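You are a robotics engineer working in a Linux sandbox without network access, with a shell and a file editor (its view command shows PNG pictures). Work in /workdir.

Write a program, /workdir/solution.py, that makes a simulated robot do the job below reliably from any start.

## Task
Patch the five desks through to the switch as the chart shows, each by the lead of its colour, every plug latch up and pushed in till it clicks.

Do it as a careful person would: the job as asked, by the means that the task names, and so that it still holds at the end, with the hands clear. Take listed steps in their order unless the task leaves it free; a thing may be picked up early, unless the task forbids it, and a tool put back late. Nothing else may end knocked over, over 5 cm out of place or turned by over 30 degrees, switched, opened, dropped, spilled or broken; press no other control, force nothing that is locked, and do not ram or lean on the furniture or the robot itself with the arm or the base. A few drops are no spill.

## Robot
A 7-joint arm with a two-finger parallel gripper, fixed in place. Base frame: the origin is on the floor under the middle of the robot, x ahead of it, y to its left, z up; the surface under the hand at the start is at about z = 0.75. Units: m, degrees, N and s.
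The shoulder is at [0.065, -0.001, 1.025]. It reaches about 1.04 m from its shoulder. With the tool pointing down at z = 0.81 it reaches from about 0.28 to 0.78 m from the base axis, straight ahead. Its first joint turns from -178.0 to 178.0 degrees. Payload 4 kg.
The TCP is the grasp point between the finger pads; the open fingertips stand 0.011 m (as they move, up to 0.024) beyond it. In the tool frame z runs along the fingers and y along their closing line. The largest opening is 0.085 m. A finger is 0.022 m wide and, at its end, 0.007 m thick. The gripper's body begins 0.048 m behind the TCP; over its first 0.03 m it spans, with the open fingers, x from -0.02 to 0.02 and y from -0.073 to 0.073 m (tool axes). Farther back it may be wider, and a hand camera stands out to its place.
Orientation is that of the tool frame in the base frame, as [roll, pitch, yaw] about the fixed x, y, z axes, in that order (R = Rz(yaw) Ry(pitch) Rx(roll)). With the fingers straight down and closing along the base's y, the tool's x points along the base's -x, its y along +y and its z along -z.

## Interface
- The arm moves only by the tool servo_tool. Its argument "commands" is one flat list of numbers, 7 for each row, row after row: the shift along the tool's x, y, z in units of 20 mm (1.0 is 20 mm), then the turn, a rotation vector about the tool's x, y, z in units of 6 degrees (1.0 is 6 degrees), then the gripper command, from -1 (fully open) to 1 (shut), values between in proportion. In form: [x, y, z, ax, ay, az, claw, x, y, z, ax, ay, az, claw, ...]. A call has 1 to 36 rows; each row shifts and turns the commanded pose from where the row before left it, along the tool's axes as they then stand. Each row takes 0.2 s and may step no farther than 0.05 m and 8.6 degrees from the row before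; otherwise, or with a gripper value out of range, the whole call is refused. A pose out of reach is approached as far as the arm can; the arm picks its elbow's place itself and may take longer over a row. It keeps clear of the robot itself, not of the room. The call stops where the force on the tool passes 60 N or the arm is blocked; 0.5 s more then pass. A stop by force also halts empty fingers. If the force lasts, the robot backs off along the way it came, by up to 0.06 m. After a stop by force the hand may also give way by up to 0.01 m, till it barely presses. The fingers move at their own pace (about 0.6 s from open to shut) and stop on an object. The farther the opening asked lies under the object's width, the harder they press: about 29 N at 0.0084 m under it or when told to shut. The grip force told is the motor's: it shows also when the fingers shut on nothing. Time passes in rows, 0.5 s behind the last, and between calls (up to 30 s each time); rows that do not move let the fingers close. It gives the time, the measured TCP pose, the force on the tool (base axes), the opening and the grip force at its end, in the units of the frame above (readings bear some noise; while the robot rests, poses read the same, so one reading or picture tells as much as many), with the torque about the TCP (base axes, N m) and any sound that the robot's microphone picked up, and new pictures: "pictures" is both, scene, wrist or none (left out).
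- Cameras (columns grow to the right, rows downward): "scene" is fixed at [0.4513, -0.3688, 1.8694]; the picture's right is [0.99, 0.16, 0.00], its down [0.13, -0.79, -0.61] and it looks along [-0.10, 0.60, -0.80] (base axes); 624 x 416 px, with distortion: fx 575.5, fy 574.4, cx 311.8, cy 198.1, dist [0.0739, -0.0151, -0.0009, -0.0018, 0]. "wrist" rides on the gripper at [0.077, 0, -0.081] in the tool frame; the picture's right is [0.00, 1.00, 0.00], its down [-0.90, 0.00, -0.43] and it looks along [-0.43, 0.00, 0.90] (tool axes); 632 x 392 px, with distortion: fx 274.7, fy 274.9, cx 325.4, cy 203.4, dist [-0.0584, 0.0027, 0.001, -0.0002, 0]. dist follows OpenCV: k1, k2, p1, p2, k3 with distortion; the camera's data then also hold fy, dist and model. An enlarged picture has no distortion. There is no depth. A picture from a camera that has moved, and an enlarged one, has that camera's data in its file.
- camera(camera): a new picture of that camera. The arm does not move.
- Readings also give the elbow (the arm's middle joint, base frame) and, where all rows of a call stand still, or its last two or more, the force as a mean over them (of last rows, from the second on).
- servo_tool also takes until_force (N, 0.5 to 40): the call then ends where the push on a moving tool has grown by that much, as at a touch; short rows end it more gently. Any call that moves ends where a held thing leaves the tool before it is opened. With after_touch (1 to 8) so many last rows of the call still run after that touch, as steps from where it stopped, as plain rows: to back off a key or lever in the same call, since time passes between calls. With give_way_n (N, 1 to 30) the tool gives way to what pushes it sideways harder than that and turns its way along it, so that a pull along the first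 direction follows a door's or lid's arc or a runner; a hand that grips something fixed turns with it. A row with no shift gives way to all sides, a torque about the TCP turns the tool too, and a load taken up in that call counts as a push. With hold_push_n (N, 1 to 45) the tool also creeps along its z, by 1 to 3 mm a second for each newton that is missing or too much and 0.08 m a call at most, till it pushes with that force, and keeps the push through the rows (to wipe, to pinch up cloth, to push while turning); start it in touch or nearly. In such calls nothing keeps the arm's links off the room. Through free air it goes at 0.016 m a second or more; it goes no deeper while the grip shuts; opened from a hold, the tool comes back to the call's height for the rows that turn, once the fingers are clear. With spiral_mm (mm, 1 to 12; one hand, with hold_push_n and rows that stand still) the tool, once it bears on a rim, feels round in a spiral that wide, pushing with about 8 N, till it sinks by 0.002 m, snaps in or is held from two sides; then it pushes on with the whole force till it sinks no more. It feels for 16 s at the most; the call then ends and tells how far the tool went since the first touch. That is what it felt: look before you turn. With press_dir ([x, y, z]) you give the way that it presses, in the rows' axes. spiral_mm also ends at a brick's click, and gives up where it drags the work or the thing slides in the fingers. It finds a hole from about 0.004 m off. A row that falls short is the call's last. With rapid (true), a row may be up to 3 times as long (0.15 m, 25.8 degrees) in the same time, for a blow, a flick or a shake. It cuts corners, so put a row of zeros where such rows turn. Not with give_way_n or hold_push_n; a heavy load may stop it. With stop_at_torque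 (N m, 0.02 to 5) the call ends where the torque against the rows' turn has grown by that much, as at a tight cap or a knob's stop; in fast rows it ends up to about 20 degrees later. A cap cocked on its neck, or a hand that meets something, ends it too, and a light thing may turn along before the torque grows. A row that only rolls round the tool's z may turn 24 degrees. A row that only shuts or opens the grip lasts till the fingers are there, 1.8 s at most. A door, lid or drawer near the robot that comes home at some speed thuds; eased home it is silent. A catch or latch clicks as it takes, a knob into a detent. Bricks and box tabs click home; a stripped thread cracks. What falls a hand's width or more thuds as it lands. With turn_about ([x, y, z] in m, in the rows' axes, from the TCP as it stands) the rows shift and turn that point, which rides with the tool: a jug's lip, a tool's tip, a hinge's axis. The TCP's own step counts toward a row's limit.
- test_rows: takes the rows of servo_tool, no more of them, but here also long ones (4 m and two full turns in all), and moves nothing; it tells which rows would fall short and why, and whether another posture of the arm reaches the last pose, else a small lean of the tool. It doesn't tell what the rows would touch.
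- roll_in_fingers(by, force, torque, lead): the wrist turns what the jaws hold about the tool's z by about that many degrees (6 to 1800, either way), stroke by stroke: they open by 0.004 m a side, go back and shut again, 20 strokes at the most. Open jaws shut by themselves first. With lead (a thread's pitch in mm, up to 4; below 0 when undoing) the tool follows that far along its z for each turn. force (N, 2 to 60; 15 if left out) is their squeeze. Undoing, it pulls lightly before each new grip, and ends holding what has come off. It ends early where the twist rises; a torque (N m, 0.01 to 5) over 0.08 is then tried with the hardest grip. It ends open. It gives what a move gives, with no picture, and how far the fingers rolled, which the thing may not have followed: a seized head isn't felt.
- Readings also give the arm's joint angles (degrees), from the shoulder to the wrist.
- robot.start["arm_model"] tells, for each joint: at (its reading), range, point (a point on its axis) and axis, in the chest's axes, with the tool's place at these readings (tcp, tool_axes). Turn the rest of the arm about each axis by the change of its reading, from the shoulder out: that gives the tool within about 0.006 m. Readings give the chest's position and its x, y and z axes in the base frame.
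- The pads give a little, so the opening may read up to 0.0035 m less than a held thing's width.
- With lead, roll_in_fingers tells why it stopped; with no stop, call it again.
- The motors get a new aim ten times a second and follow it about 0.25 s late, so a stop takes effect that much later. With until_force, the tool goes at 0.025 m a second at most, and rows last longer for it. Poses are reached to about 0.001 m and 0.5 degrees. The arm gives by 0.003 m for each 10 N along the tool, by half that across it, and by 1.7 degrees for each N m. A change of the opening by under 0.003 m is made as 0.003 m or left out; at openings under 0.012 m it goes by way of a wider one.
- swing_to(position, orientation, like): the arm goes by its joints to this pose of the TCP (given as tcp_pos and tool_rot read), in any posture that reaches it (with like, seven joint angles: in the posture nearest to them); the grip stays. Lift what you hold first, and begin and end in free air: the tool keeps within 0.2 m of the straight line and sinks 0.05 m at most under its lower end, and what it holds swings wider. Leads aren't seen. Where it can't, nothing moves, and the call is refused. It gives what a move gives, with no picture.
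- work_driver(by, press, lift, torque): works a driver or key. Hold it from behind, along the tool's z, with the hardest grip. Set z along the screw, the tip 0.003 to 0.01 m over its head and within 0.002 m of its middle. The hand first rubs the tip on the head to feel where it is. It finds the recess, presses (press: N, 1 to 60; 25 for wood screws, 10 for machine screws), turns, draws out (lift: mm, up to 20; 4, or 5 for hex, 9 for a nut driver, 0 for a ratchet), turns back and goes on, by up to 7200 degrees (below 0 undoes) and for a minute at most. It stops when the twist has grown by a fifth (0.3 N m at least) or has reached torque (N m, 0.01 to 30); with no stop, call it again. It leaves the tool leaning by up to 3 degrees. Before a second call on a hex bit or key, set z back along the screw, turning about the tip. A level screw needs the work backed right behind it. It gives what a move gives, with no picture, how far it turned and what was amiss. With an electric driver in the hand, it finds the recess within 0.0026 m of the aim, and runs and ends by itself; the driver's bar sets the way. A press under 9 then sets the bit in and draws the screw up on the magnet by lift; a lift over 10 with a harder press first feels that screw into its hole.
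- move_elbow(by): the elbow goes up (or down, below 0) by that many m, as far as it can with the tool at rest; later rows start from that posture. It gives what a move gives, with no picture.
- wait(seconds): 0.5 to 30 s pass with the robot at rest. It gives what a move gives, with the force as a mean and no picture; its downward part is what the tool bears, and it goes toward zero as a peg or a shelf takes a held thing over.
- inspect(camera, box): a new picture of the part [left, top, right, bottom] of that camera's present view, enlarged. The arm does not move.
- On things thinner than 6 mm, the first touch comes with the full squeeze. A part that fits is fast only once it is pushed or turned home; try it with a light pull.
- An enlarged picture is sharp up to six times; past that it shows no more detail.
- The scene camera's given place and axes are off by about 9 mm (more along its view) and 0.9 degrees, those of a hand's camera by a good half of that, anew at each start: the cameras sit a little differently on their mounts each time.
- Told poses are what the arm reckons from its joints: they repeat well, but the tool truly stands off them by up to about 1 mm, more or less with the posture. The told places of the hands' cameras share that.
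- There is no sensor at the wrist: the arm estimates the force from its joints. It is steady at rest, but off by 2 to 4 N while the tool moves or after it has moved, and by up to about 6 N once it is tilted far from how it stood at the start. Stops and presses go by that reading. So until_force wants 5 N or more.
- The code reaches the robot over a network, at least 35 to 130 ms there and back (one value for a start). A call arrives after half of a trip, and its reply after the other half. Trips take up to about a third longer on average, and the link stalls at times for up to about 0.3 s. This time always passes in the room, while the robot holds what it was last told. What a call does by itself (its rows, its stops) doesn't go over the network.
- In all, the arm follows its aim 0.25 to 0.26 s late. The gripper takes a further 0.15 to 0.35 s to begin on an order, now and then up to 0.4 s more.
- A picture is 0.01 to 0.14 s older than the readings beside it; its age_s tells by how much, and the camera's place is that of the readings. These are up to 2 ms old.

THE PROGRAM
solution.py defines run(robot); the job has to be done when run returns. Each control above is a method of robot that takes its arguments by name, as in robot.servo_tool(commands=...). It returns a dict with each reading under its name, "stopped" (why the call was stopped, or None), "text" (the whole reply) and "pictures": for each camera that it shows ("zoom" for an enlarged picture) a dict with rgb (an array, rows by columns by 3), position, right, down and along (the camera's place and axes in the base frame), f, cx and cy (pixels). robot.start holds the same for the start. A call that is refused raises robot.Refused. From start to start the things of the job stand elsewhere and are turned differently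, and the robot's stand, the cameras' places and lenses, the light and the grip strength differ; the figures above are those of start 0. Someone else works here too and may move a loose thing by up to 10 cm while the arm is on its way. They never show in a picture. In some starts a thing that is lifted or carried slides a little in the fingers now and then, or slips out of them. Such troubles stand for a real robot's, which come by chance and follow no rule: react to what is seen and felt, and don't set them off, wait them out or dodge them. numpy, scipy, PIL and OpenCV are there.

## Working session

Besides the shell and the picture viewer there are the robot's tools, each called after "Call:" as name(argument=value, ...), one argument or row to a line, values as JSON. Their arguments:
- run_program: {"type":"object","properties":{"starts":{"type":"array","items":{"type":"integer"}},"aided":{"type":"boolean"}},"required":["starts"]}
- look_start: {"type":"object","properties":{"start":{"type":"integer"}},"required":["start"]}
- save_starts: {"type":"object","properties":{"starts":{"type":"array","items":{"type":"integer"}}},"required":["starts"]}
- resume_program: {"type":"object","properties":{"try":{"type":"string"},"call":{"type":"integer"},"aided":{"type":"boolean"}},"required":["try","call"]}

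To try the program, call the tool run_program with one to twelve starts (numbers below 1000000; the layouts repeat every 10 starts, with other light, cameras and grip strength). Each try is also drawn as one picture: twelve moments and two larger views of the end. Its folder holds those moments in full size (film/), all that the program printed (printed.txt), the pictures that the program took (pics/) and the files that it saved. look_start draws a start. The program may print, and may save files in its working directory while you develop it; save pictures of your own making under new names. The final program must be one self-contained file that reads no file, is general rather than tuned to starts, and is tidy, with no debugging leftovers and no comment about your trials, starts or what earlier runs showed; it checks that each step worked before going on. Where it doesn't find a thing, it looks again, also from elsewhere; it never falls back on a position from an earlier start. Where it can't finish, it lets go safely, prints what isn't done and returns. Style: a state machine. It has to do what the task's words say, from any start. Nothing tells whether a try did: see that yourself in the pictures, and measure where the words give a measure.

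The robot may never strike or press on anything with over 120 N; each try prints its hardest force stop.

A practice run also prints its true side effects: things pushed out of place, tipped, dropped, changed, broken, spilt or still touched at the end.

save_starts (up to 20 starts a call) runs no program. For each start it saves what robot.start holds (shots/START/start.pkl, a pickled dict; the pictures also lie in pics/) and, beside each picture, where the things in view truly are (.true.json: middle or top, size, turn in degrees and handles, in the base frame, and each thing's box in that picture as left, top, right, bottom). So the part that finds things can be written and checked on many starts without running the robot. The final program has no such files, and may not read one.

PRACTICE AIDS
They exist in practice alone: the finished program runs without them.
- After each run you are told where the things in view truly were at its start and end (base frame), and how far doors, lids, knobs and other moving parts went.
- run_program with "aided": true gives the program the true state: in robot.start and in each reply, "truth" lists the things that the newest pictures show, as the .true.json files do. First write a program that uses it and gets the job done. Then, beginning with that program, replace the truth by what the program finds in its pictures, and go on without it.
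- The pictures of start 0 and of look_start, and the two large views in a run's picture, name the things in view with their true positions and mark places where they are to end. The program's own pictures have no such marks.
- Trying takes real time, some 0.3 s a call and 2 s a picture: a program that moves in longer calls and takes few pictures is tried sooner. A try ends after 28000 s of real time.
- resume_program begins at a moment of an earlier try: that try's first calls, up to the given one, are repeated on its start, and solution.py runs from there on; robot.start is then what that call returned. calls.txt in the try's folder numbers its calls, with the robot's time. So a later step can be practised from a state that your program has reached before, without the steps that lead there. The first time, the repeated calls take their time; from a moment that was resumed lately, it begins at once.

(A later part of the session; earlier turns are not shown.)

```bash
cd /workdir && cat src/c_cam.py src/d_box.py src/g_grasp.py
```

```text
class View:
    """An undistorted picture with its camera; `mount` corrects the camera's told place."""

    def __init__(self, picture, mount):
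        self.picture = picture
        self.rgb = np.asarray(picture["rgb"], np.float32)
        told = np.column_stack([picture["right"], picture["down"], picture["along"]])
        self.told = np.array(picture["position"], float), told
        self.f, self.centre = picture["f"], np.array([picture["cx"], picture["cy"]])
        self.remount(mount)

    def remount(self, mount):
        pos, axes = self.told
        self.pos, self.axes = pos + axes @ mount[:3], axes @ Rotation.from_rotvec(mount[3:]).as_matrix()

    def project(self, points):
        local = (np.asarray(points) - self.pos) @ self.axes
        return self.centre + self.f * local[..., :2] / np.maximum(local[..., 2:], 1e-3)

    def shows(self, points, margin=0):
        pixels = self.project(points)
        return ((pixels >= margin) & (pixels <= np.array(self.rgb.shape[1::-1]) - 1 - margin)).all(-1)

    def rays(self, pixels):
        flat = (np.asarray(pixels, float) - self.centre) / self.f
        return np.concatenate([flat, np.ones_like(flat[..., :1])], -1) @ self.axes.T

    def on_level(self, pixels, z):
        rays = self.rays(pixels)
        return self.pos + rays * (z - self.pos[2]) / np.minimum(rays[..., 2:], -1e-3)

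    def sample(self, points, image=None):
        """The picture's values at a grid of points; zero where they lie outside it."""
        pixels = self.project(points).astype(np.float32)
        return cv2.remap(self.rgb if image is None else image, pixels[..., 0], pixels[..., 1], cv2.INTER_LINEAR)


def grid(origin, across, xs, down, ys):
    return origin + np.asarray(xs)[None, :, None] * across + np.asarray(ys)[:, None, None] * down


class Eye:
    """The wrist camera."""

    def __init__(self, robot, arm):
        self.robot, self.arm = robot, arm
        self.mount = np.zeros(6)
        first = robot.start["pictures"]["wrist"]
        told = View(first, self.mount)
        self.offset, self.turn = arm.axes.T @ (told.pos - arm.pos), arm.axes.T @ told.axes
        self.f, self.centre, self.k1 = told.f, told.centre, first.get("dist", [0])[0]
        self.size = np.array(told.rgb.shape[1::-1])

    def shoot(self, points=None, margin=6):
        """A picture, enlarged to just hold the points."""
        corner, span = np.zeros(2), self.size
        if points is not None:
            pos, axes = self.arm.pos + self.arm.axes @ self.offset, self.arm.axes @ self.turn
            local = (np.reshape(points, (-1, 3)) - pos) @ axes - self.mount[:3]
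            local = local @ Rotation.from_rotvec(self.mount[3:]).as_matrix()
            flat = np.clip(local[:, :2] / np.maximum(local[:, 2:], 1e-3), -1.4, 1.4)
            pixels = self.centre + self.f * flat * (1 + self.k1 * (flat ** 2).sum(1, keepdims=True))
            low, high = pixels.min(0) - margin, pixels.max(0) + margin
            span = self.size * np.clip(((high - low) / self.size).max(), 1 / 6, 1)
            corner = np.clip((low + high - span) / 2, 0, self.size - span)
        reply = self.robot.inspect(camera="wrist", box=[int(v) for v in (*corner, *(corner + span))])
        return View(reply["pictures"]["zoom"], self.mount)

    def face(self, point, heading, lean, distance, slant=15.0):
        """Stands the camera `distance` from the point, seeing it `slant` degrees ahead of the fingers' line."""
        sight = tool_axes(heading, lean + slant)[:, 2]
        return self.arm.travel(point - sight * distance - tool_axes(heading, lean) @ self.offset, heading, lean)


def edge_between(profiles, steps):
    """Where each profile falls most steeply."""
    fall = -np.diff(profiles, axis=-1)
    weight = np.clip(fall - 0.4 * fall.max(-1, keepdims=True), 0, None) ** 2 + 1e-12
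    return (weight * (steps[1:] + steps[:-1]) / 2).sum(-1) / weight.sum(-1)


def sharpen_quad(grey, quad):
    """Moves the sides of a bright quadrilateral onto its edges, finer than a pixel."""
    along, steps, sides = np.linspace(0.18, 0.82, 15), np.linspace(-2.5, 2.5, 21), []
    for a, b in zip(quad, np.roll(quad, -1, 0)):
        out = unit([b[1] - a[1], a[0] - b[0]])
        out *= np.sign(out @ (a - quad.mean(0)))
        at = grid(a, out, steps, b - a, along)
        shift = edge_between(ndimage.map_coordinates(grey, [at[..., 1], at[..., 0]], order=1, mode="nearest"), steps)
        slope, first = np.polyfit(along, shift, 1)
        sides.append(np.cross([*(a + first * out), 1], [*(b + (first + slope) * out), 1]))
    corners = np.cross(np.roll(sides, 1, 0), sides)
    return corners[:, :2] / corners[:, 2:]


def bright_quads(view):
    """Bright four-sided patches on a darker ground, such as labels and jack frames."""
    grey = cv2.GaussianBlur(view.rgb.mean(2), (0, 0), 0.7)
    found = []
    for level in np.geomspace(16, 220, 20):
        outlines, tree = cv2.findContours((grey > level).astype(np.uint8), cv2.RETR_CCOMP, cv2.CHAIN_APPROX_SIMPLE)
        for k, outline in enumerate(outlines):
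            area = cv2.contourArea(outline)
            if tree[0][k][3] >= 0 or not 80 < area < 30000:
                continue
            hull = cv2.convexHull(outline)
            if len(hull) < 4 or area < 0.8 * cv2.contourArea(hull):
                continue
            quad = cv2.approxPolyN(hull, 4).reshape(-1, 2).astype(np.float32)
            if len(quad) != 4 or cv2.contourArea(hull) < 0.88 * cv2.contourArea(quad):
                continue
            if quad.min() < 3 or (quad.max(0) > np.array(grey.shape[::-1]) - 4).any():
                continue
            if np.linalg.norm(quad - np.roll(quad, 1, 0), axis=1).min() < 5:
                continue
            if not any(np.abs(quad[:, None] - old).max(2).min(1).max() < 3 for old in found):
                found.append(sharpen_quad(grey, sharpen_quad(grey, quad.astype(float))))
    return found


@dataclass(eq=False)
class Box:
    """A row of jacks.  `foot` is the middle of its front's lower edge; plugs go in along `heading`."""
    foot: np.ndarray
    heading: float
    names: list = field(default_factory=list)

    @property
    def axes(self):
        return level_axes(self.heading)

    def port(self, index, height=JACK_HEIGHT, back=0.0):
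        return self.foot + self.axes @ [back, ((PORTS - 1) / 2 - index) * PITCH, height]

    def marks(self):
        """The corners of its jack frames and labels."""
        ahead, left, _ = self.axes.T
        frames = [rectangle(self.port(i, FRAME_HEIGHT), left * FRAME_SIZE[0] / 2, UP * FRAME_SIZE[1] / 2)
                  for i in range(PORTS)]
        labels = [rectangle(self.port(i, BOX_HEIGHT, LABEL_BACK), left * LABEL_SIZE[0] / 2, ahead * LABEL_SIZE[1] / 2)
                  for i in range(PORTS)]
        return np.array(frames + labels)

    def corners(self):
        ahead, left, _ = self.axes.T
        base = rectangle(self.foot + ahead * BOX_DEPTH / 2, ahead * BOX_DEPTH / 2, left * BOX_WIDTH / 2)
        return np.vstack([base, base + UP * BOX_HEIGHT])

    def distance(self, points):
        """From its outline, seen from above; below zero inside."""
        local = (np.asarray(points) - self.foot) @ self.axes
        return np.maximum(np.abs(local[..., 0] - BOX_DEPTH / 2) - BOX_DEPTH / 2, np.abs(local[..., 1]) - BOX_WIDTH / 2)


def find_boxes(view):
    """Rows of six labels at the height of a box's lid."""
    spots = []
    for quad in bright_quads(view):
        corners = view.on_level(quad, TABLE_Z + BOX_HEIGHT)
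        sides = np.sort(np.linalg.norm(corners - np.roll(corners, 1, 0), axis=1))
        fits = np.abs(sides / np.repeat(LABEL_SIZE[::-1], 2) - 1).max() < 0.25
        if fits and all(np.linalg.norm(corners.mean(0) - s) > 10 * MM for s in spots):
            spots.append(corners.mean(0))
    boxes = []
    for a in spots:
        for b in spots:
            if abs(np.linalg.norm(b - a) / (PITCH * (PORTS - 1)) - 1) > 0.08 or np.cross(b - a, a)[2] < 0:
                continue
            gaps = np.linalg.norm(np.linspace(a, b, PORTS)[:, None] - np.array(spots), axis=2).min(1)
            if (gaps < 5 * MM).sum() >= PORTS - 1:
                heading = bearing(b - a) + 90
                boxes.append(Box((a + b) / 2 - level_axes(heading) @ [LABEL_BACK, 0, BOX_HEIGHT], heading))
    return boxes


def calibrate(views, boxes, mount):
    """Fits the camera's mount and the boxes' places to the frames and labels in the views.
    Returns the mount, the boxes, the marks seen on each box and the typical miss in pixels."""
    def unpack(x):
        return [Box(np.array([*x[7 + 3 * k:9 + 3 * k], x[6]]), math.degrees(x[9 + 3 * k])) for k in range(len(boxes))]

    def predict(x):
        marks = np.concatenate([box.marks() for box in unpack(x)])
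        for view, _ in views:
            view.remount(x[:6])
        return [view.project(marks) for view, _ in views]

    def match(x, tolerance):
        pairs = []
        for k, ((view, quads), marks) in enumerate(zip(views, predict(x))):
            if not quads:
                continue
            seen = np.array([np.roll(q, r, 0) for quad in quads for q in (quad, quad[::-1]) for r in range(4)])
            for j, mark in enumerate(marks):
                size = np.linalg.norm(mark[0] - mark[2])
                shift = (seen - mark).mean(1, keepdims=True)
                shape = np.abs(seen - mark - shift).max((1, 2)) / size
                miss = np.linalg.norm(shift[:, 0], axis=1) / size + shape + 10 * (shape > 0.07)
                if miss.min() < tolerance:
                    pairs.append((k, j, seen[miss.argmin()]))
        return pairs

    def misses(x, pairs):
        marks = predict(x)
        return np.concatenate([(marks[k][j] - quad).ravel() for k, j, quad in pairs] + [np.zeros(0)])

    def residuals(x, pairs):
        return np.concatenate([misses(x, pairs) / 3, x[:3] / (8 * MM), x[3:6] / 0.015, [(x[6] - TABLE_Z) / MM]])

    x = np.array([*mount, boxes[0].foot[2]] + [v for b in boxes for v in (*b.foot[:2], math.radians(b.heading))])
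    for tolerance in (0.5, 0.3, 0.15):
        pairs = match(x, tolerance)
        x = least_squares(residuals, x, args=(pairs,), loss="soft_l1", x_scale=MM, max_nfev=25).x
    counts = Counter(j // (2 * PORTS) for _, j, _ in pairs)
    miss = np.median(np.abs(misses(x, pairs))) if pairs else math.inf
    return x[:6], unpack(x), [counts[k] for k in range(len(boxes))], miss


@dataclass
class Grasp:
    """The tool's pose with the open fingertips on the table.  They come down `run_up` behind it
    and slide forward, which sweeps other cables off the plug."""
    pos: np.ndarray
    axes: np.ndarray
    heading: float
    gap: float
    run_up: float = 0.0

    @property
    def landing(self):
        return self.pos - level_axes(self.heading)[:, 0] * self.run_up


def grasp_at(plan, point, heading, gap, roll=0.0, run_up=0.0):
    axes = Rotation.from_rotvec(level_axes(heading)[:, 0] * math.radians(roll)).as_matrix() @ tool_axes(heading)
    tips = np.append(point[:2], plan.table + (gap / 2 + 7 * MM) * abs(axes[2, 1]))
    return Grasp(tips - axes[:, 2] * TIP, axes, heading, gap, run_up)


def hand_is_clear(plan, pos, axes, gap, margin=2 * MM):
    """Whether the hand can come straight down to this pose past the boxes and the seated plugs."""
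    heights = np.arange(0, 80, 3) * MM
    out, half = gap / 2 + np.interp(heights, *HAND.T), np.where(heights < 37 * MM, 11 * MM, 14 * MM)
    points = pos + np.vstack([np.column_stack([x * half, y * out, TIP - heights])
                              for x in (-1, 0, 1) for y in (-1, -0.5, 0, 0.5, 1)]) @ axes.T
    low = points[points[:, 2] < plan.table + BOX_HEIGHT + margin]
    if any((box.distance(low) < margin).any() for box in plan.boxes):
        return False
    for plug in plan.seated:
        x, y, z = ((low - plug.pos) @ plug.axes).T
        if ((x > TAIL - 8 * MM) & (np.abs(y) < BOOT[1] + margin) & (z < BOOT[2] + margin)).any():
            return False
    return True


def can_face(point, heading):
    """Whether the wrist turns that far."""
    return abs(wrap(heading - bearing(point - SHOULDER))) < 152


def clutter(plan, plugs):
    """The plan's obstacles: 1 for a cable, 4 for a plug."""
    image = np.float32(plan.leads >= 0)
    for plug in plugs:
        paint_hull(image, plan.cells(plug.hull()), 4)
    return image


def under_fingers(plan, image, grasp, start, end):
    """The image under the fingertips while they slide from `start` to `end`, behind the grasp."""
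    out = np.arange(-1, 10, 1.5) + grasp.gap / 2 / MM
    points = patch(np.arange(-start / MM - 12, 12.1 - end / MM, 2), [*out, *-out])
    return plan.lookup(grasp.pos + grasp.axes[:, 2] * TIP + points @ level_axes(grasp.heading).T, image)


def is_covered(plan, plug):
    leads = plan.lookup(plug.pos + patch(range(-20, 31), (-3, 0, 3)) @ plug.axes.T)
    return ((leads >= 0) & (leads != plug.lead)).sum() > 5


def plan_grasp(plan, plug, others):
    """The plainest way to take the plug by its boot with the camera behind it, or None."""
    if not can_face(plug.pos, plug.heading):
        return None
    image = clutter(plan, others)
    paint_hull(image, plan.cells(plug.hull(1.5 * MM)), 0)
    covered = is_covered(plan, plug)
    best_cost, best = math.inf, None
    for roll, gap, back, run_up in product((0, 8, -8, 14, -14, 20, -20), (22, 19), (2, 7, 11), range(0, 49, 6)):
        cost = abs(roll) / 10 + (22 - gap) / 4 + back / 6 + run_up / 15 + (run_up > 0)
        if cost >= best_cost:
            continue
        grasp = grasp_at(plan, plug.at(-back * MM), plug.heading, gap * MM, roll, run_up * MM)
        landing = under_fingers(plan, image, grasp, grasp.run_up, grasp.run_up)
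        if landing.mean() > 0.01:
            if covered or run_up or roll or landing.max() > 1:
                continue
            cost += 2
        if under_fingers(plan, image, grasp, grasp.run_up, 0).max() > 1:
            cost += 3
        if cost < best_cost and all(hand_is_clear(plan, pos, grasp.axes, grasp.gap) for pos in (grasp.pos, grasp.landing)):
            best_cost, best = cost, grasp
    return best


def crowding(plan, image, pos, heading):
    """How poor a place this is for a plug that is to be picked up."""
    room = min(box.distance(pos) for box in plan.boxes)
    ahead, left, _ = (pos - (plan.boxes[0].foot + plan.boxes[1].foot) / 2) @ plan.boxes[0].axes
    near = plan.lookup(pos + patch(range(-36, 37, 3), range(-27, 28, 3)) @ level_axes(heading).T, image).mean()
    wide = plan.lookup(pos + patch(range(-54, 55, 6), range(-48, 49, 6)) @ level_axes(heading).T, image).mean()
    astray = max(0, 75 * MM - room) + max(0, ahead + 60 * MM) + 3 * max(0, -ahead - 0.27) + 3 * max(0, abs(left) - 0.36)
    return 30 * near + 15 * wide + astray / (15 * MM) + 3 * (not can_face(pos, heading - 15) or not can_face(pos, heading + 15))


def plan_tow(plan, plug, others, skip=0):
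    """A grasp on the plug's cable and a path for it that trails the plug into the open: points
    and headings of the hand.  None if the cable has no free stretch."""
    image = clutter(plan, others)
    around = np.where(plan.leads == plug.lead, 0, image)
    for other in others:
        paint_hull(around, plan.cells(other.hull()), 4)
    anchors = [seated.pos for seated in plan.seated if seated.lead == plug.lead]
    face, ahead = plan.boxes[0].foot, plan.boxes[0].axes[:, 0]
    best_cost, best = math.inf, None
    for k in range(3 + skip, len(plug.cable) - 12, 2):
        if k * LINK / (60 * MM) > best_cost:
            break
        spot, heading = plug.cable[k], bearing(plug.cable[k - 2] - plug.cable[k + 2])
        grasp = grasp_at(plan, spot, heading if can_face(spot, heading) else heading + 180, 17 * MM)
        if (under_fingers(plan, image, grasp, 2 * MM, -2 * MM).mean() > 0.01 or (spot - face) @ ahead < -0.29
                or not hand_is_clear(plan, grasp.pos, grasp.axes, grasp.gap, 4 * MM)):
            continue
        rod = plug.pos[:2] - spot[:2]
        for angle in range(-100, 101, 20):
            way, hand, trailer, path = level_axes(heading + 180 + angle)[:, 0], grasp.pos, plug.pos[:2], []
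            for n in range(1, 16):
                hand = hand + way * 10 * MM
                trailer = hand[:2] + unit(trailer - hand[:2]) * np.linalg.norm(rod)
                turn = wrap(bearing(trailer - hand[:2]) - bearing(rod))
                slack = [CABLE_LENGTH - k * LINK - 60 * MM - np.linalg.norm(hand - anchor) for anchor in anchors]
                if (min(slack, default=1) < 0 or (hand - face) @ ahead < -0.29 or not can_face(hand, grasp.heading + turn)
                        or not hand_is_clear(plan, hand, tool_axes(grasp.heading + turn), CABLE_WIDTH, 4 * MM)):
                    break
                path.append((hand, grasp.heading + turn))
                cost = (k * LINK / (60 * MM) + n / 12 + abs(angle) / 150
                        + crowding(plan, around, np.append(trailer, plug.pos[2]), plug.heading + turn))
                if n >= 4 and cost < best_cost:
                    best_cost, best = cost, (grasp, list(path))
    return best
```

```bash
cd /workdir && cat src/f_plug.py; cat dev/hook.py dev/trace.py dev/lib.py dev/c9.py dev/c9b.py build.sh
```

```text
BARE, HIDDEN = -1, -2
LINK = 4 * MM


class Palette:
    """Tells the leads apart by the hues that the chart gives them."""

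    def __init__(self, white, hues):
        self.white, self.hues = white, np.array(hues)

    def classify(self, view):
        """For each pixel the lead that it shows, or BARE."""
        hue, saturation, chroma = colour_of(cv2.GaussianBlur(view.rgb, (0, 0), 0.7), self.white)
        off = np.abs(wrap(hue[..., None] - self.hues))
        lead = off.argmin(2)
        # Green is the palest lead, and shadows tend to blue.
        least = np.where(np.abs(self.hues - 140) < 40, 0.2, 0.3)[lead]
        vivid = (off.min(2) < 30) & (saturation > least) & (chroma > 0.07)
        leads = np.full(lead.shape, BARE, np.int16)
        for k in range(len(self.hues)):
            own = np.where(vivid & (lead == k), chroma, 0)
            leads[own > 0.48 * cv2.dilate(own, np.ones((7, 7)))] = k
        return leads


def paint_hull(image, pixels, value):
    hull = cv2.convexHull(np.clip(pixels, -5000, 5000).round().astype(np.int32))
    cv2.fillConvexPoly(image, hull, value)


def block(middle, axes, low, high):
    """The eight corners of a cuboid that is given in local coordinates."""
    return middle + np.array([[x, y, z] for x in (low[0], high[0]) for y in (low[1], high[1])
                              for z in (low[2], high[2])]) @ axes.T


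def patch(xs, ys):
    """A level grid of points, given in millimetres."""
    return np.array([[x, y, 0] for x in xs for y in ys]) * MM


@dataclass(eq=False)
class Plug:
    lead: int
    pos: np.ndarray
    axes: np.ndarray
    score: float = 0.0
    cable: np.ndarray = None

    @property
    def heading(self):
        return bearing(self.axes[:, 0])

    def at(self, x, y=0.0, z=0.0):
        return self.pos + self.axes @ [x, y, z]

    def hull(self, margin=0.0):
        return block(self.pos, self.axes, np.array([TAIL, -BOOT[1], -BOOT[2]]) - margin,
                     np.array([NOSE[0], BOOT[1], BOOT[2]]) + margin)


class Plan:
    """The table from above: which lead lies where."""

    def __init__(self, views, palette, boxes, seated, middle, axes, reach, cell):
        self.boxes, self.seated, self.table = boxes, seated, boxes[0].foot[2]
        self.middle, self.axes, self.cell = np.append(middle[:2], self.table + 7 * MM), axes, cell
        xs, ys = (np.arange(-r, r, cell) for r in reach)
        self.corner = np.array([xs[0], ys[0]])
        points = grid(self.middle, axes[:, 0], xs, axes[:, 1], ys)
        self.leads = np.full(points.shape[:2], HIDDEN, np.int16)
        for view in views:
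            leads = palette.classify(view)
            for solid in [box.corners() for box in boxes] + [plug.hull(1.5 * MM) for plug in seated]:
                paint_hull(leads, view.project(solid), HIDDEN)
            pixels = view.project(points).astype(np.float32)
            seen = cv2.remap(leads, pixels[..., 0], pixels[..., 1], cv2.INTER_NEAREST, borderValue=HIDDEN)
            self.leads = np.where(self.leads == HIDDEN, seen, self.leads)
        behind = (points - boxes[0].foot) @ boxes[0].axes[:, 0] > BOX_DEPTH
        self.leads[behind] = HIDDEN

    def cells(self, points):
        return ((np.asarray(points) - self.middle) @ self.axes[:, :2] - self.corner) / self.cell

    def lookup(self, points, image=None):
        image = self.leads if image is None else image
        column, row = np.moveaxis(np.round(self.cells(points)).astype(int), -1, 0)
        return image[np.clip(row, 0, image.shape[0] - 1), np.clip(column, 0, image.shape[1] - 1)]

    def search(self, lead):
        """The plugs of one lead: a coloured boot, its tail behind, and no colour beside or ahead."""
        own = cv2.GaussianBlur(np.float32(self.leads == lead), (0, 0), 0.9 * MM / self.cell)
        maybe = own + 0.5 * cv2.GaussianBlur(np.float32((self.leads != lead) & (self.leads >= 0)), (0, 0), 0.9 * MM / self.cell)
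        size, stride = round(11 * MM / self.cell), round(1.5 * MM / self.cell)
        likely = (cv2.blur(maybe, (size, size)) > 0.62) & (cv2.blur(own, (2 * size, 2 * size)) > 0.2)
        spots = (np.argwhere(likely[::stride, ::stride])[:, ::-1] * stride * self.cell + self.corner) @ self.axes[:, :2].T + self.middle
        if not len(spots):
            return []
        parts = [(patch(range(-10, 11, 4), (-5.5, -2, 2, 5.5)), maybe, 1.0),
                 (patch(range(-30, -13, 3), (-1, 1)), maybe, 0.4),
                 (patch((15.5, 19, 23, 27), (-4, 0, 4)), own, -0.5),
                 (patch((-9, -3, 3, 9), (-10, 10)), own, -0.5),
                 (patch((-19, -23), (-6.5, 6.5)), own, -0.3)]
        headings = np.arange(0, 360, 5)
        scores = np.array([sum(weight * self.lookup(spots[:, None] + points @ level_axes(heading).T, image).mean(1)
                               for points, image, weight in parts) for heading in headings]) / 1.4
        plugs = []
        while scores.max() > 0.58:
            turn, spot = np.unravel_index(scores.argmax(), scores.shape)
            plugs.append(Plug(lead, spots[spot] - UP * MM, level_axes(headings[turn]), scores.max()))
            local = (spots - spots[spot]) @ plugs[-1].axes
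            scores[:, (np.abs(local[:, 0]) < 24 * MM) & (np.abs(local[:, 1]) < 10 * MM)] = 0
        return plugs

    def trace(self, lead, start, heading=None):
        """The course of a cable from a point on it, followed under others, as far as it shows."""
        blur = 1.5 * MM / self.cell
        own, filled = (cv2.GaussianBlur(np.float32(mask), (0, 0), blur) for mask in (self.leads == lead, self.leads != BARE))
        gain = 1.3 * np.clip(2 * own - 0.6, 0, 1) + 1.1 * filled - 1.3
        start, turns = np.append(start[:2], self.middle[2]), np.radians([-26, -14, -6, 0, 6, 14, 26])
        if heading is None:
            paths, angles = np.tile(start, (18, 1, 1)), np.radians(np.arange(0, 360, 20))
        else:
            paths = (start + np.outer(np.arange(-3, 4) * MM, level_axes(heading)[:, 1]))[:, None]
            angles = np.full(len(paths), math.radians(heading))
        scores, best_score, best = np.zeros(len(paths)), 0, paths[3]
        for n in range(round(1.08 * CABLE_LENGTH / LINK)):
            parent = np.repeat(np.arange(len(paths)), len(turns))
            turn = np.tile(turns, len(paths))
            angles = angles[parent] + turn
            ends = paths[parent, -1] + LINK * np.column_stack([np.cos(angles), np.sin(angles), 0 * angles])
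            scores = scores[parent] + self.lookup(ends, gain) - 3 * turn ** 2
            order = np.argsort(-scores)
            kinds = np.column_stack([ends[order, :2] / (2 * MM), angles[order] / 0.2]).round()
            keep = order[np.sort(np.unique(kinds, axis=0, return_index=True)[1])[:120]]
            paths = np.concatenate([paths[parent[keep]], ends[keep, None]], 1)
            angles, scores = angles[keep], scores[keep]
            if scores[0] > best_score:
                best_score, best = scores[0], paths[0]
            if n > 12:
                column, row = self.cells(paths[0, -12]).round().astype(int)
                spent = gain[max(row - 3, 0):max(row + 4, 0), max(column - 3, 0):max(column + 4, 0)]
                spent[:] = np.minimum(spent, -0.2)
        return best

    def loose_plugs(self, lead):
        """The free ends of a lead, each with the course of its cable.  An end that doesn't look
        like a plug, as under other cables, has the score zero."""
        def end_of(course):
            way = unit(course[-6] - course[-11])
            near = [p for p in plugs if np.linalg.norm(p.pos[:2] - course[-2, :2]) < 25 * MM and p.axes[:, 0] @ way > 0.5
                    and np.linalg.norm(course[-20:] - p.at(TAIL), axis=1).min() < 6 * MM]
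            plug = near[0] if near else Plug(lead, np.append(course[-3, :2], self.table + BOOT[2]), level_axes(bearing(way)))
            tail = np.linalg.norm(course[-20:] - plug.at(TAIL), axis=1)[::-1].argmin()
            return Plug(lead, plug.pos, plug.axes, plug.score, course[::-1][tail:])

        plugs = self.search(lead)
        seated = [plug for plug in self.seated if plug.lead == lead]
        starts = [(plug.at(TAIL), plug.heading + 180) for plug in seated or plugs[:3]]
        parts, count = ndimage.label(self.leads == lead)
        if count:
            windows = ndimage.find_objects(parts)
            longest = max(range(count), key=lambda k: sum(side.stop - side.start for side in windows[k]))
            cells = np.argwhere(parts == longest + 1)[:, ::-1]
            starts.append((self.middle + self.axes[:, :2] @ (self.corner + cells[len(cells) // 2] * self.cell), None))
        course = []
        for start, heading in starts:
            found = self.trace(lead, start, heading)
            if len(found) > 12 and not (seated and heading is not None):
                found = np.vstack([found[:-8:-1], self.trace(lead, found[-8], bearing(found[-11] - found[-7]))])
            course = max(course, found, key=len)
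            if len(course) * LINK > 0.85 * CABLE_LENGTH:
                break
        ends = [end_of(course), end_of(course[::-1])] if len(course) > 24 else []
        if seated and ends:
            ends = [max(ends, key=lambda end: np.linalg.norm(end.pos - seated[0].pos))]
        for plug in plugs:
            doubtful = [end for end in ends if end.score == 0]
            if plug.score > 0.85 and all(np.linalg.norm(plug.pos - end.pos) > 10 * MM for end in ends):
                if doubtful:
                    ends.remove(doubtful[0])
                plug.cable = self.trace(lead, plug.at(TAIL), plug.heading + 180)
                ends.append(plug)
        return ends[:2 - len(seated)]


def boot_shapes():
    """Points on the skin of the boot, of its tail and of the first bit of cable: three convex parts."""
    radius = 1.5 * MM
    ball = np.array([unit(np.array(v) - 1.0) for v in np.ndindex(3, 3, 3) if v != (1, 1, 1)]) * radius
    boot = (block(np.zeros(3), np.eye(3), radius - BOOT, BOOT - radius)[:, None] + ball).reshape(-1, 3)
    turn = np.linspace(0, 2 * np.pi, 16, endpoint=False)

    def ring(x, r):
        return np.column_stack([np.full(16, x), r * np.cos(turn), r * np.sin(turn)])

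    return [boot, np.vstack([ring(-BOOT[0], 4.8 * MM), ring(TAIL, 3.2 * MM)]),
            np.vstack([ring(TAIL, 2.3 * MM), ring(TAIL - 12 * MM, 2.3 * MM)])]


BOOT_SHAPES = boot_shapes()


def outside(pixels, shape):
    """How far the pixels lie outside the convex hull of the shape; below zero inside."""
    hull = shape[cv2.convexHull(shape.astype(np.float32), returnPoints=False)[:, 0]]
    edge = np.roll(hull, -1, 0) - hull
    normal = edge[:, ::-1] * [1, -1] / np.linalg.norm(edge, axis=1, keepdims=True)
    return (pixels @ normal.T - (hull * normal).sum(1)).max(1)


def fit_plug(view, leads, guess, spread, reach=2.5 * MM, nose=None, start=None):
    """Fits the plug's outline to that of its colour in the picture.  `spread` is how far the guess
    may be off (three shifts, three turns, in its own axes); `nose` may give the pixel of the middle
    of its tip's upper edge.  The score is the share of the boot's outline that the picture bears out."""
    def posed(x):
        return Plug(guess.lead, guess.at(*x[:3]), guess.axes @ Rotation.from_rotvec(x[3:6]).as_matrix())

    def distances(x, pixels):
        plug = posed(x)
        return np.min([outside(pixels, view.project(plug.pos + s @ plug.axes.T)) for s in BOOT_SHAPES], 0) * pixel + x[6]

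    def residuals(x, pixels, limit):
        misses = np.tanh(distances(x, pixels) / limit) * limit / (0.2 * MM) * math.sqrt(pixel / (8 * MM))
        parts = [misses, x[:6] / spread, [x[6] / (0.3 * MM)]]
        if nose is not None:
            parts.append((view.project(posed(x).at(NOSE[0], 0, NOSE[2])) - nose) * pixel / (0.07 * MM))
        return np.concatenate(parts)

    own = np.uint8(leads == guess.lead)
    outlines, _ = cv2.findContours(cv2.morphologyEx(own, cv2.MORPH_CLOSE, np.ones((3, 3))), cv2.RETR_LIST, cv2.CHAIN_APPROX_NONE)
    if not outlines:
        return Plug(guess.lead, guess.pos, guess.axes)
    rim = np.concatenate(outlines)[:, 0]
    foreign = cv2.dilate(np.uint8((leads >= 0) & (leads != guess.lead)), np.ones((5, 5)))
    rim = rim[(foreign[rim[:, 1], rim[:, 0]] == 0) & (rim > 0).all(1) & (rim < np.array(own.shape[::-1]) - 1).all(1)].astype(float)
    pixel = (guess.pos - view.pos) @ view.axes[:, 2] / view.f
    x = np.zeros(7)
    if start is not None:
        x[:6] = *((start.pos - guess.pos) @ guess.axes), *Rotation.from_matrix(guess.axes.T @ start.axes).as_rotvec()
    for limit in (reach, reach / 2, 0.6 * MM):
        near = rim[np.abs(distances(x, rim)) < 1.5 * limit]
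        x = least_squares(residuals, x, args=(near, limit), x_scale=[MM, MM, MM, 0.05, 0.05, 0.05, MM], max_nfev=12).x
    plug = posed(x)
    outline = cv2.convexHull(view.project(plug.pos + BOOT_SHAPES[0] @ plug.axes.T).astype(np.float32))
    on_boot = np.abs(outside(rim, outline[:, 0].astype(float)) * pixel + x[6]) < 0.5 * MM
    plug.score = on_boot.sum() / cv2.arcLength(outline, True)
    return plug


def latch_notch(view, leads, plug):
    """How deep the grey latch reaches into the boot's colour, seen from above."""
    xs, ys = np.arange(6, 16, 0.1) * MM, np.array([-4.5, -4, -3.5, -1, 0, 1, 3.5, 4, 4.5]) * MM
    own = view.sample(grid(plug.at(0, 0, BOOT[2]), plug.axes[:, 0], xs, plug.axes[:, 1], ys), np.float32(leads == plug.lead))
    front = np.array([xs[np.nonzero(row > 0.5)[0][-1]] if row.max() > 0.5 else xs[0] for row in own])
    left, middle, right = np.median(front.reshape(3, 3), 1)
    return min(left, right) - middle


def nose_tip(view, plug):
    """The middle of the tip's upper edge in the picture, where it stands out against a dark box."""
    grey = view.rgb.mean(2)
    top, (ahead, left, _) = plug.at(0, 0, NOSE[2]), plug.axes.T
    steps, inside = np.arange(-3.5, 3.5, 0.05) * MM, np.arange(-4.5, 4.6, 0.5) * MM
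    profile = view.sample(grid(top, ahead, NOSE[0] + steps, left, inside), grey).mean(0)
    if profile[:20].mean() < 1.4 * profile.min():
        return None
    tip = NOSE[0] + edge_between(ndimage.gaussian_filter1d(profile, 2), steps)
    steps, inside = np.arange(-1.2, 1.2, 0.03) * MM, tip - np.arange(1, 4, 0.25) * MM
    corners = []
    for side in (left, -left):
        profile = view.sample(grid(top, side, NOSE[1] + steps, ahead, inside), grey).mean(0)
        corners.append(top + ahead * tip + side * (NOSE[1] + edge_between(ndimage.gaussian_filter1d(profile, 2), steps)))
    return view.project(np.mean(corners, 0))


def locate_jack(view, box, index):
    """The middle of the jack's opening in this picture, or None if it isn't there to be seen."""
    def pattern(y, z):
        frame = (np.abs(y) < FRAME_SIZE[0] / 2) & (np.abs(z + JACK_HEIGHT - FRAME_HEIGHT) < FRAME_SIZE[1] / 2)
        opening = (np.abs(y) < 6.55 * MM) & (np.abs(z) < 4.55 * MM)
        notch = (np.abs(y) < 2.85 * MM) & (np.abs(z - 6.6 * MM) < 1.3 * MM)
        return cv2.GaussianBlur(np.float32(frame & ~opening & ~notch), (0, 0), 1.5)

    cell, play = 0.1 * MM, 40
    ys, zs = np.arange(-75 - play, 76 + play) * cell, np.arange(-20 - play, 119 + play) * cell
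    seen = view.sample(grid(box.port(index), box.axes[:, 1], ys, UP, zs), np.log(view.rgb.mean(2) + 8))
    likeness = cv2.matchTemplate(seen, pattern(*np.meshgrid(ys[play:-play], zs[play:-play])), cv2.TM_CCOEFF_NORMED)
    _, best, _, (column, row) = cv2.minMaxLoc(likeness)
    return box.port(index) + (box.axes[:, 1] * (column - play) + UP * (row - play)) * cell if best > 0.6 else None




# ---------------------------------------------------------------- development only
import pickle, time
class Spy:
    def __init__(s, robot):
        s._r = robot; s.start = robot.start; s.Refused = robot.Refused; s.n = 0; s.truth = robot.start.get('truth'); s.last = robot.start; s.tag=''; s.part = 0; s.log = open('log00.pkl', 'wb')
    def __getattr__(s, name):
        def call(**k):
            rep = getattr(s._r, name)(**k); s.n += 1
            if 'tcp_pos' in rep: s.last = rep
            if rep.get('pictures') and 'truth' in rep: s.truth = rep['truth']
            if s.log.tell() > 25e6: s.part += 1; s.log = open(f'log{s.part:02d}.pkl', 'wb')
            pickle.dump((s.n, name, k, s.tag, {a: b for a, b in rep.items() if a != 'text'}), s.log); s.log.flush()
            if rep['stopped'] and 'as much as was asked' not in rep['stopped']: print(f'   [{s.n}] STOP', rep['stopped'][:110])
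            if rep.get('heard') and rep['heard'] != 'snap': print(f'   [{s.n}] heard', rep['heard'], rep.get('contact_force'))
            return rep
        return call
np.set_printoptions(precision=4, suppress=True, linewidth=200)
def _fmt(x):
    if isinstance(x, Plug):
        r = Rotation.from_matrix(x.axes).as_euler('ZYX', degrees=True)
        return f'P{x.lead}({x.pos[0]:.4f},{x.pos[1]:.4f},{x.pos[2]:.4f} y{r[0]:.1f} p{r[1]:.1f} r{r[2]:.1f} s{x.score:.2f})'
    if isinstance(x, Grasp): return f'G(gap{x.gap*1e3:.0f} roll{np.degrees(np.arcsin(x.axes[2,1])):.0f} run{x.run_up*1e3:.0f})'
    if isinstance(x, tuple): return ' '.join(_fmt(y) for y in x)
    if isinstance(x, np.ndarray): return str(np.round(x, 1 if np.abs(x).max() > 0.9 else 4))
    if isinstance(x, (float, np.floating)): return f'{x:.4f}'
    return str(x).replace('\n', '')
class Dev(Job):
    def say(s, *w): print('   ', f'[{s.robot.n}]', *[_fmt(x) for x in w])
    def step(s, state):
        s.robot.tag = state.name
        pickle.dump((s.robot.n, state.name, {k: (dict(v.__dict__) if isinstance(v, Plug) else v) for k, v in s.__dict__.items() if k in ('plug', 'held', 'jack')},
                     [(k.lead, s.boxes.index(k.box), k.index, k.filled, k is getattr(s, 'socket', None)) for k in s.sockets]), s.states); s.states.flush()
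        new = Job.step(s, state)
        if state is State.CHOOSE and new not in (State.CHECK, State.CHOOSE): print(f'[{s.robot.n}] t={s.robot.last["time_s"]:.0f}', new.name, s.socket.name, _fmt(s.plug))
        if state is State.READ and new is State.CHOOSE:
            pickle.dump((s.eye.mount, [(b.foot, b.heading) for b in s.boxes], s.palette.white, s.palette.hues), open('cal.pkl', 'wb'))
        if state in (State.INSPECT, State.ALIGN) and s.robot.truth:
            ref = s.plug if state is State.INSPECT else s.in_hand()
            c = [t for t in s.robot.truth if 'plug' in t['name'] and t['name'].split()[0] == colour_name(s.palette.hues[ref.lead])]
            if c:
                t = min(c, key=lambda t: np.linalg.norm(t['centre'] - ref.pos))
                print('        truth-est', np.round((t['centre'] - ref.at(3.9e-3)) @ ref.axes * 1e3, 1), 'yaw', round(wrap(t['yaw'] + 90 - ref.heading), 1), 'tilt', t['tilt'], 'q', np.round(s.arm.joints).astype(int))
        if new.value != state.value + 1 and state not in (State.CHOOSE, State.TOW) and not (state is State.RELEASE and s.socket.filled): print(f'    [{s.robot.n}] {state.name} -> {new.name}')
        return new
def run(robot):
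    j = Dev(Spy(robot)); j.states = open('states.pkl', 'wb'); j.run(); print('time', j.robot.last['time_s'], 'calls', j.robot.n)
import glob,pickle,sys,time,json
sys.path.insert(0,'/workdir/dev')
from mont import mont
for f in sorted(glob.glob('/workdir/src/*.py')): exec(compile(open(f).read(),f,'exec'))
def log(run):
    out=[]
    for name in sorted(glob.glob(f'/workdir/runs/{run}/log*.pkl')):
        f=open(name,'rb')
        while True:
            try: out.append(pickle.load(f))
            except Exception: break
    return out
def pics(run):
    L=log(run);out=[];last=None
    for n,name,k,tag,rep in L:
        if 'tcp_pos' in rep:last=rep
        for c,p in (rep.get('pictures') or {}).items(): out.append(dict(n=n,tag=tag,pic=p,rep=last,truth=rep.get('truth')))
    return out
def cal(run):
    d=pickle.load(open(f'/workdir/runs/{run}/cal.pkl','rb'));return d[0],[Box(*x) for x in d[1]]
def bgr(a): return np.clip(a,0,255).astype(np.uint8)[:,:,::-1].copy()
COL=[(0,200,230),(200,80,20),(30,30,200),(60,160,40),(0,120,255)]
def draw_plan(pl,plugs=()):
    im=np.full(pl.leads.shape+(3,),200,np.uint8);im[pl.leads==HIDDEN]=60
    for k in range(5):im[pl.leads==k]=COL[k]
    for p in plugs:
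        q=pl.cells([p.at(x,y) for x,y in((-BOOT[0],-BOOT[1]),(BOOT[0],-BOOT[1]),(NOSE[0],0),(BOOT[0],BOOT[1]),(-BOOT[0],BOOT[1]))])
        cv2.polylines(im,[q.round().astype(np.int32)],True,(0,0,0))
    im=np.ascontiguousarray(im.transpose(1,0,2)[::-1,::-1])
    return im
def draw_plug(im,v,p,col=(0,255,255)):
    for s in BOOT_SHAPES+[block(np.zeros(3),np.eye(3),[BOOT[0],-NOSE[1],NOSE[2]],NOSE)]:
        h=cv2.convexHull(v.project(p.pos+s@p.axes.T).astype(np.float32))
        cv2.polylines(im,[(h*16).astype(np.int32)],True,col,1,cv2.LINE_AA,4)
    return im
def cal(run):
    d=pickle.load(open(f'/workdir/runs/{run}/cal.pkl','rb'));return d[0],[Box(*x) for x in d[1]],(Palette(d[2],d[3]) if len(d)>2 else None)
def tagged(im,t):
    im=im.copy();cv2.putText(im,str(t),(4,22),0,0.8,(0,0,0),4);cv2.putText(im,str(t),(4,22),0,0.8,(0,255,255),2);return im
def states(run):
    out=[];f=open(f'/workdir/runs/{run}/states.pkl','rb')
    while True:
        try: out.append(pickle.load(f))
        except Exception: return out
def rot(rep): return Rotation.from_euler('xyz',rep['tool_rot'],degrees=True).as_matrix()
np.set_printoptions(precision=2,suppress=True,linewidth=200)
def plans(run,cell=MM):
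    """the overviews of a run as Plans"""
    P=pics(run);m,B,pal=cal(run);S=states(run);out=[];mid=(B[0].foot+B[1].foot)/2
    for i,p in enumerate(P):
        if p['tag'] in('CHOOSE','RETIRE','CHECK') and p['pic']['f']<300:
            st=[s for s in S if s[0]<p['n']][-1]
            socks=[Socket(l,B[b],k,'',f) for l,b,k,f,_ in st[3]]
            vs=[View(q['pic'],m) for q in P[i-2:i+1]]
            yield p,socks,Plan(vs,pal,B,[s.seat() for s in socks if s.filled],mid-B[0].axes[:,0]*0.15,B[0].axes,(0.24,0.46),cell)
exec(open('/workdir/dev/lib.py').read())
run=sys.argv[1];P=pics(run)
for p in P[:9]: print(p['n'],p['tag'],p['rep'].get('joint angles'),p['rep']['tcp_pos'],p['rep']['tool_rot'],p['pic'].get('age_s'),round(p['pic']['f']))
B=[]
for p in P:
    if p['tag']!='SURVEY':break
    for b in find_boxes(View(p['pic'],np.zeros(6))):
        if all(np.linalg.norm(b.foot-o.foot)>0.1 for o in B):B.append(b)
B.sort(key=lambda b:-bearing(b.foot));m=np.zeros(6);V=[]
C=[p for p in P if p['tag']=='CALIBRATE'][:6]
for p in C:
    v=View(p['pic'],m);V.append((v,bright_quads(v)));m,B,c,miss=calibrate(V,B,m);print(p['n'],m*1e3,c,round(miss,2),[(b.foot*1e3,round(b.heading,2)) for b in B])
ims=[]
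for (v,q),p in zip(V,C):
    v.remount(m);im=bgr(v.rgb)
    for b in B:
        for k in b.marks(): cv2.polylines(im,[(v.project(k)*16).astype(np.int32)],True,(0,0,255),1,cv2.LINE_AA,4)
    ims.append(tagged(im,p['n']))
mont(ims,2)
exec(open('/workdir/dev/lib.py').read())
for run in sys.argv[1:]:
    L=log(run);last=None;ref=None
    print(run)
    for n,name,k,tag,rep in L[:24]:
        if 'tcp_pos' in rep: last=rep;lk=k
        for c,p in (rep.get('pictures') or {}).items():
            v=View(p,np.zeros(6));R=rot(last);off=R.T@(v.pos-last['tcp_pos']);tr=R.T@v.axes
            if ref is None: ref=tr
            print(n,tag,len(lk.get('commands',[]))//7,'off',off*1e3,Rotation.from_matrix(ref.T@tr).as_rotvec(degrees=True),'age',p.get('age_s'),'f',round(p['f'],1),round(p['cx'],1),round(p['cy'],1),p['rgb'].shape,k.get('box'),last['time_s'],rep.get('time_s'))
#!/bin/bash
# usage: build.sh [extra dev files]
cd /workdir
python3 - "$@" <<'P'
import sys,glob
parts=[open(f).read().strip('\n') for f in sorted(glob.glob('src/*.py'))+sys.argv[1:]]
open('solution.py','w').write('\n\n\n'.join(parts)+'\n')
compile(open('solution.py').read(),'solution.py','exec')
P
```

```bash
cd /workdir && python3 dev/c9.py 012_start9 && python3 dev/c9.py 012_start0 | tail -7; cat runs/012_start9/printed.txt | head -30
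```

```text
4 SURVEY [-14.1, 21.9, -42.8, 81.1, -161.7, -68.4, -13.9] [0.554, 0.1307, 1.0796] [-180.0, 14.8, -164.6] 0.041 238
6 CALIBRATE [12.4, 28.9, -25.8, 94.0, -141.6, -43.8, -57.0] [0.5872, 0.227, 0.9598] [-179.7, 25.1, -179.2] 0.021 613
8 CALIBRATE [14.1, 60.5, -47.1, 26.6, -139.6, -100.3, 46.7] [0.6689, 0.2554, 0.9863] [179.9, -0.1, -99.8] 0.019 358
10 CALIBRATE [17.7, 55.0, -27.0, 29.7, -152.9, -98.6, -95.1] [0.663, 0.2376, 1.0058] [-179.8, 5.0, 115.0] 0.034 415
12 CALIBRATE [-20.8, 47.4, -33.0, 51.4, -156.3, -86.7, -94.0] [0.6569, -0.0852, 0.9868] [-179.9, 0.0, 90.5] 0.044 358
14 CALIBRATE [-47.6, 27.6, -53.3, 110.8, -131.1, -28.2, -37.6] [0.5817, -0.0638, 0.9544] [-180.0, 30.2, 178.0] 0.021 627
16 CALIBRATE [-30.0, 55.4, -68.5, 50.2, -132.7, -94.0, 41.4] [0.6633, -0.0676, 1.0064] [179.8, 4.9, -122.2] 0.045 443
18 SURVEY [-38.6, 26.7, -67.1, 86.0, -144.0, -61.2, -27.9] [0.5988, 0.0459, 1.0902] [179.9, 24.9, -175.3] 0.029 238
20 CALIBRATE [-1.9, 37.0, -49.6, 90.8, -125.4, -52.8, -63.8] [0.6041, 0.2288, 0.96] [-179.8, 25.0, -176.7] 0.044 624
6 [-0.03  5.13 -3.96 -7.51  2.71  3.39] [12, 0] 0.24 [(array([665.42, 236.37, 749.91]), 0.08), (array([658.04, -65.16, 749.91]), 0.38)]
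8 [-0.53  4.99 -4.42 -7.75  0.5   5.93] [18, 0] 0.27 [(array([665.26, 235.42, 749.91]), -0.19), (array([658.04, -65.16, 749.91]), 0.38)]
10 [  5.93   5.47  -5.62  -4.24 -26.45  27.07] [24, 0] 0.68 [(array([663.94, 235.1 , 750.45]), -2.05), (array([658.04, -65.16, 750.45]), 0.38)]
12 [  5.62   5.42  -5.79  -4.59 -25.17  26.33] [24, 6] 0.54 [(array([663.96, 235.11, 750.45]), -1.98), (array([664.4 , -66.15, 750.45]), -2.0)]
14 [  7.24   3.29  -5.97 -10.15 -31.84  26.43] [24, 18] 0.47 [(array([663.52, 234.83, 750.25]), -2.09), (array([664.44, -64.86, 750.25]), -2.22)]
16 [  5.14   1.92  -5.88 -16.01 -22.4   19.79] [24, 24] 0.93 [(array([663.88, 234.95, 750.22]), -1.49), (array([665.02, -65.18, 750.22]), -1.52)]
20 CALIBRATE [14.2, 58.3, -67.1, 40.0, -131.3, -97.9, 53.1] [0.5885, 0.3473, 1.0072] [-180.0, 5.2, -74.9] 0.037 442
10 [ 0.    0.41 -0.34  2.06  1.41  1.71] [12, 0] 0.13 [(array([383.64, 566.82, 749.99]), 44.87), (array([595.96, 352.82, 749.99]), 45.04)]
12 [ 2.85 -3.96 -6.34  4.55  2.97  1.21] [18, 0] 0.11 [(array([375.77, 563.56, 749.96]), 44.93), (array([595.96, 352.82, 749.96]), 45.04)]
14 [ 3.09 -3.88 -6.92  3.88  3.2   1.39] [24, 0] 0.18 [(array([375.36, 563.54, 750.5 ]), 44.93), (array([595.96, 352.82, 750.5 ]), 45.04)]
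16 [ 3.06 -3.74 -6.99  4.26  3.31  1.44] [24, 6] 0.17 [(array([375.37, 563.55, 750.51]), 44.93), (array([586.96, 350.66, 750.51]), 44.92)]
18 [ 2.08 -3.4  -7.1   4.84  7.31 -0.05] [24, 18] 0.18 [(array([375.43, 563.66, 750.56]), 45.09), (array([587.14, 350.39, 750.56]), 45.12)]
20 [ 2.16 -3.25 -6.91  6.03  7.28  0.15] [24, 24] 0.21 [(array([375.39, 563.71, 750.32]), 45.07), (array([587.1 , 350.53, 750.32]), 45.11)]
    [16] calibrated [24, 24] 0.9280
    [16] CALIBRATE -> SURVEY
    [30] calibrated [24, 24] 0.9967
    [30] CALIBRATE -> SURVEY
    [44] calibrated [24, 24] 0.8857
    [44] CALIBRATE -> SURVEY
    [44] SURVEY -> RETIRE
Not done: the boxes or the chart could not be made out.
time 86.8 calls 44
```

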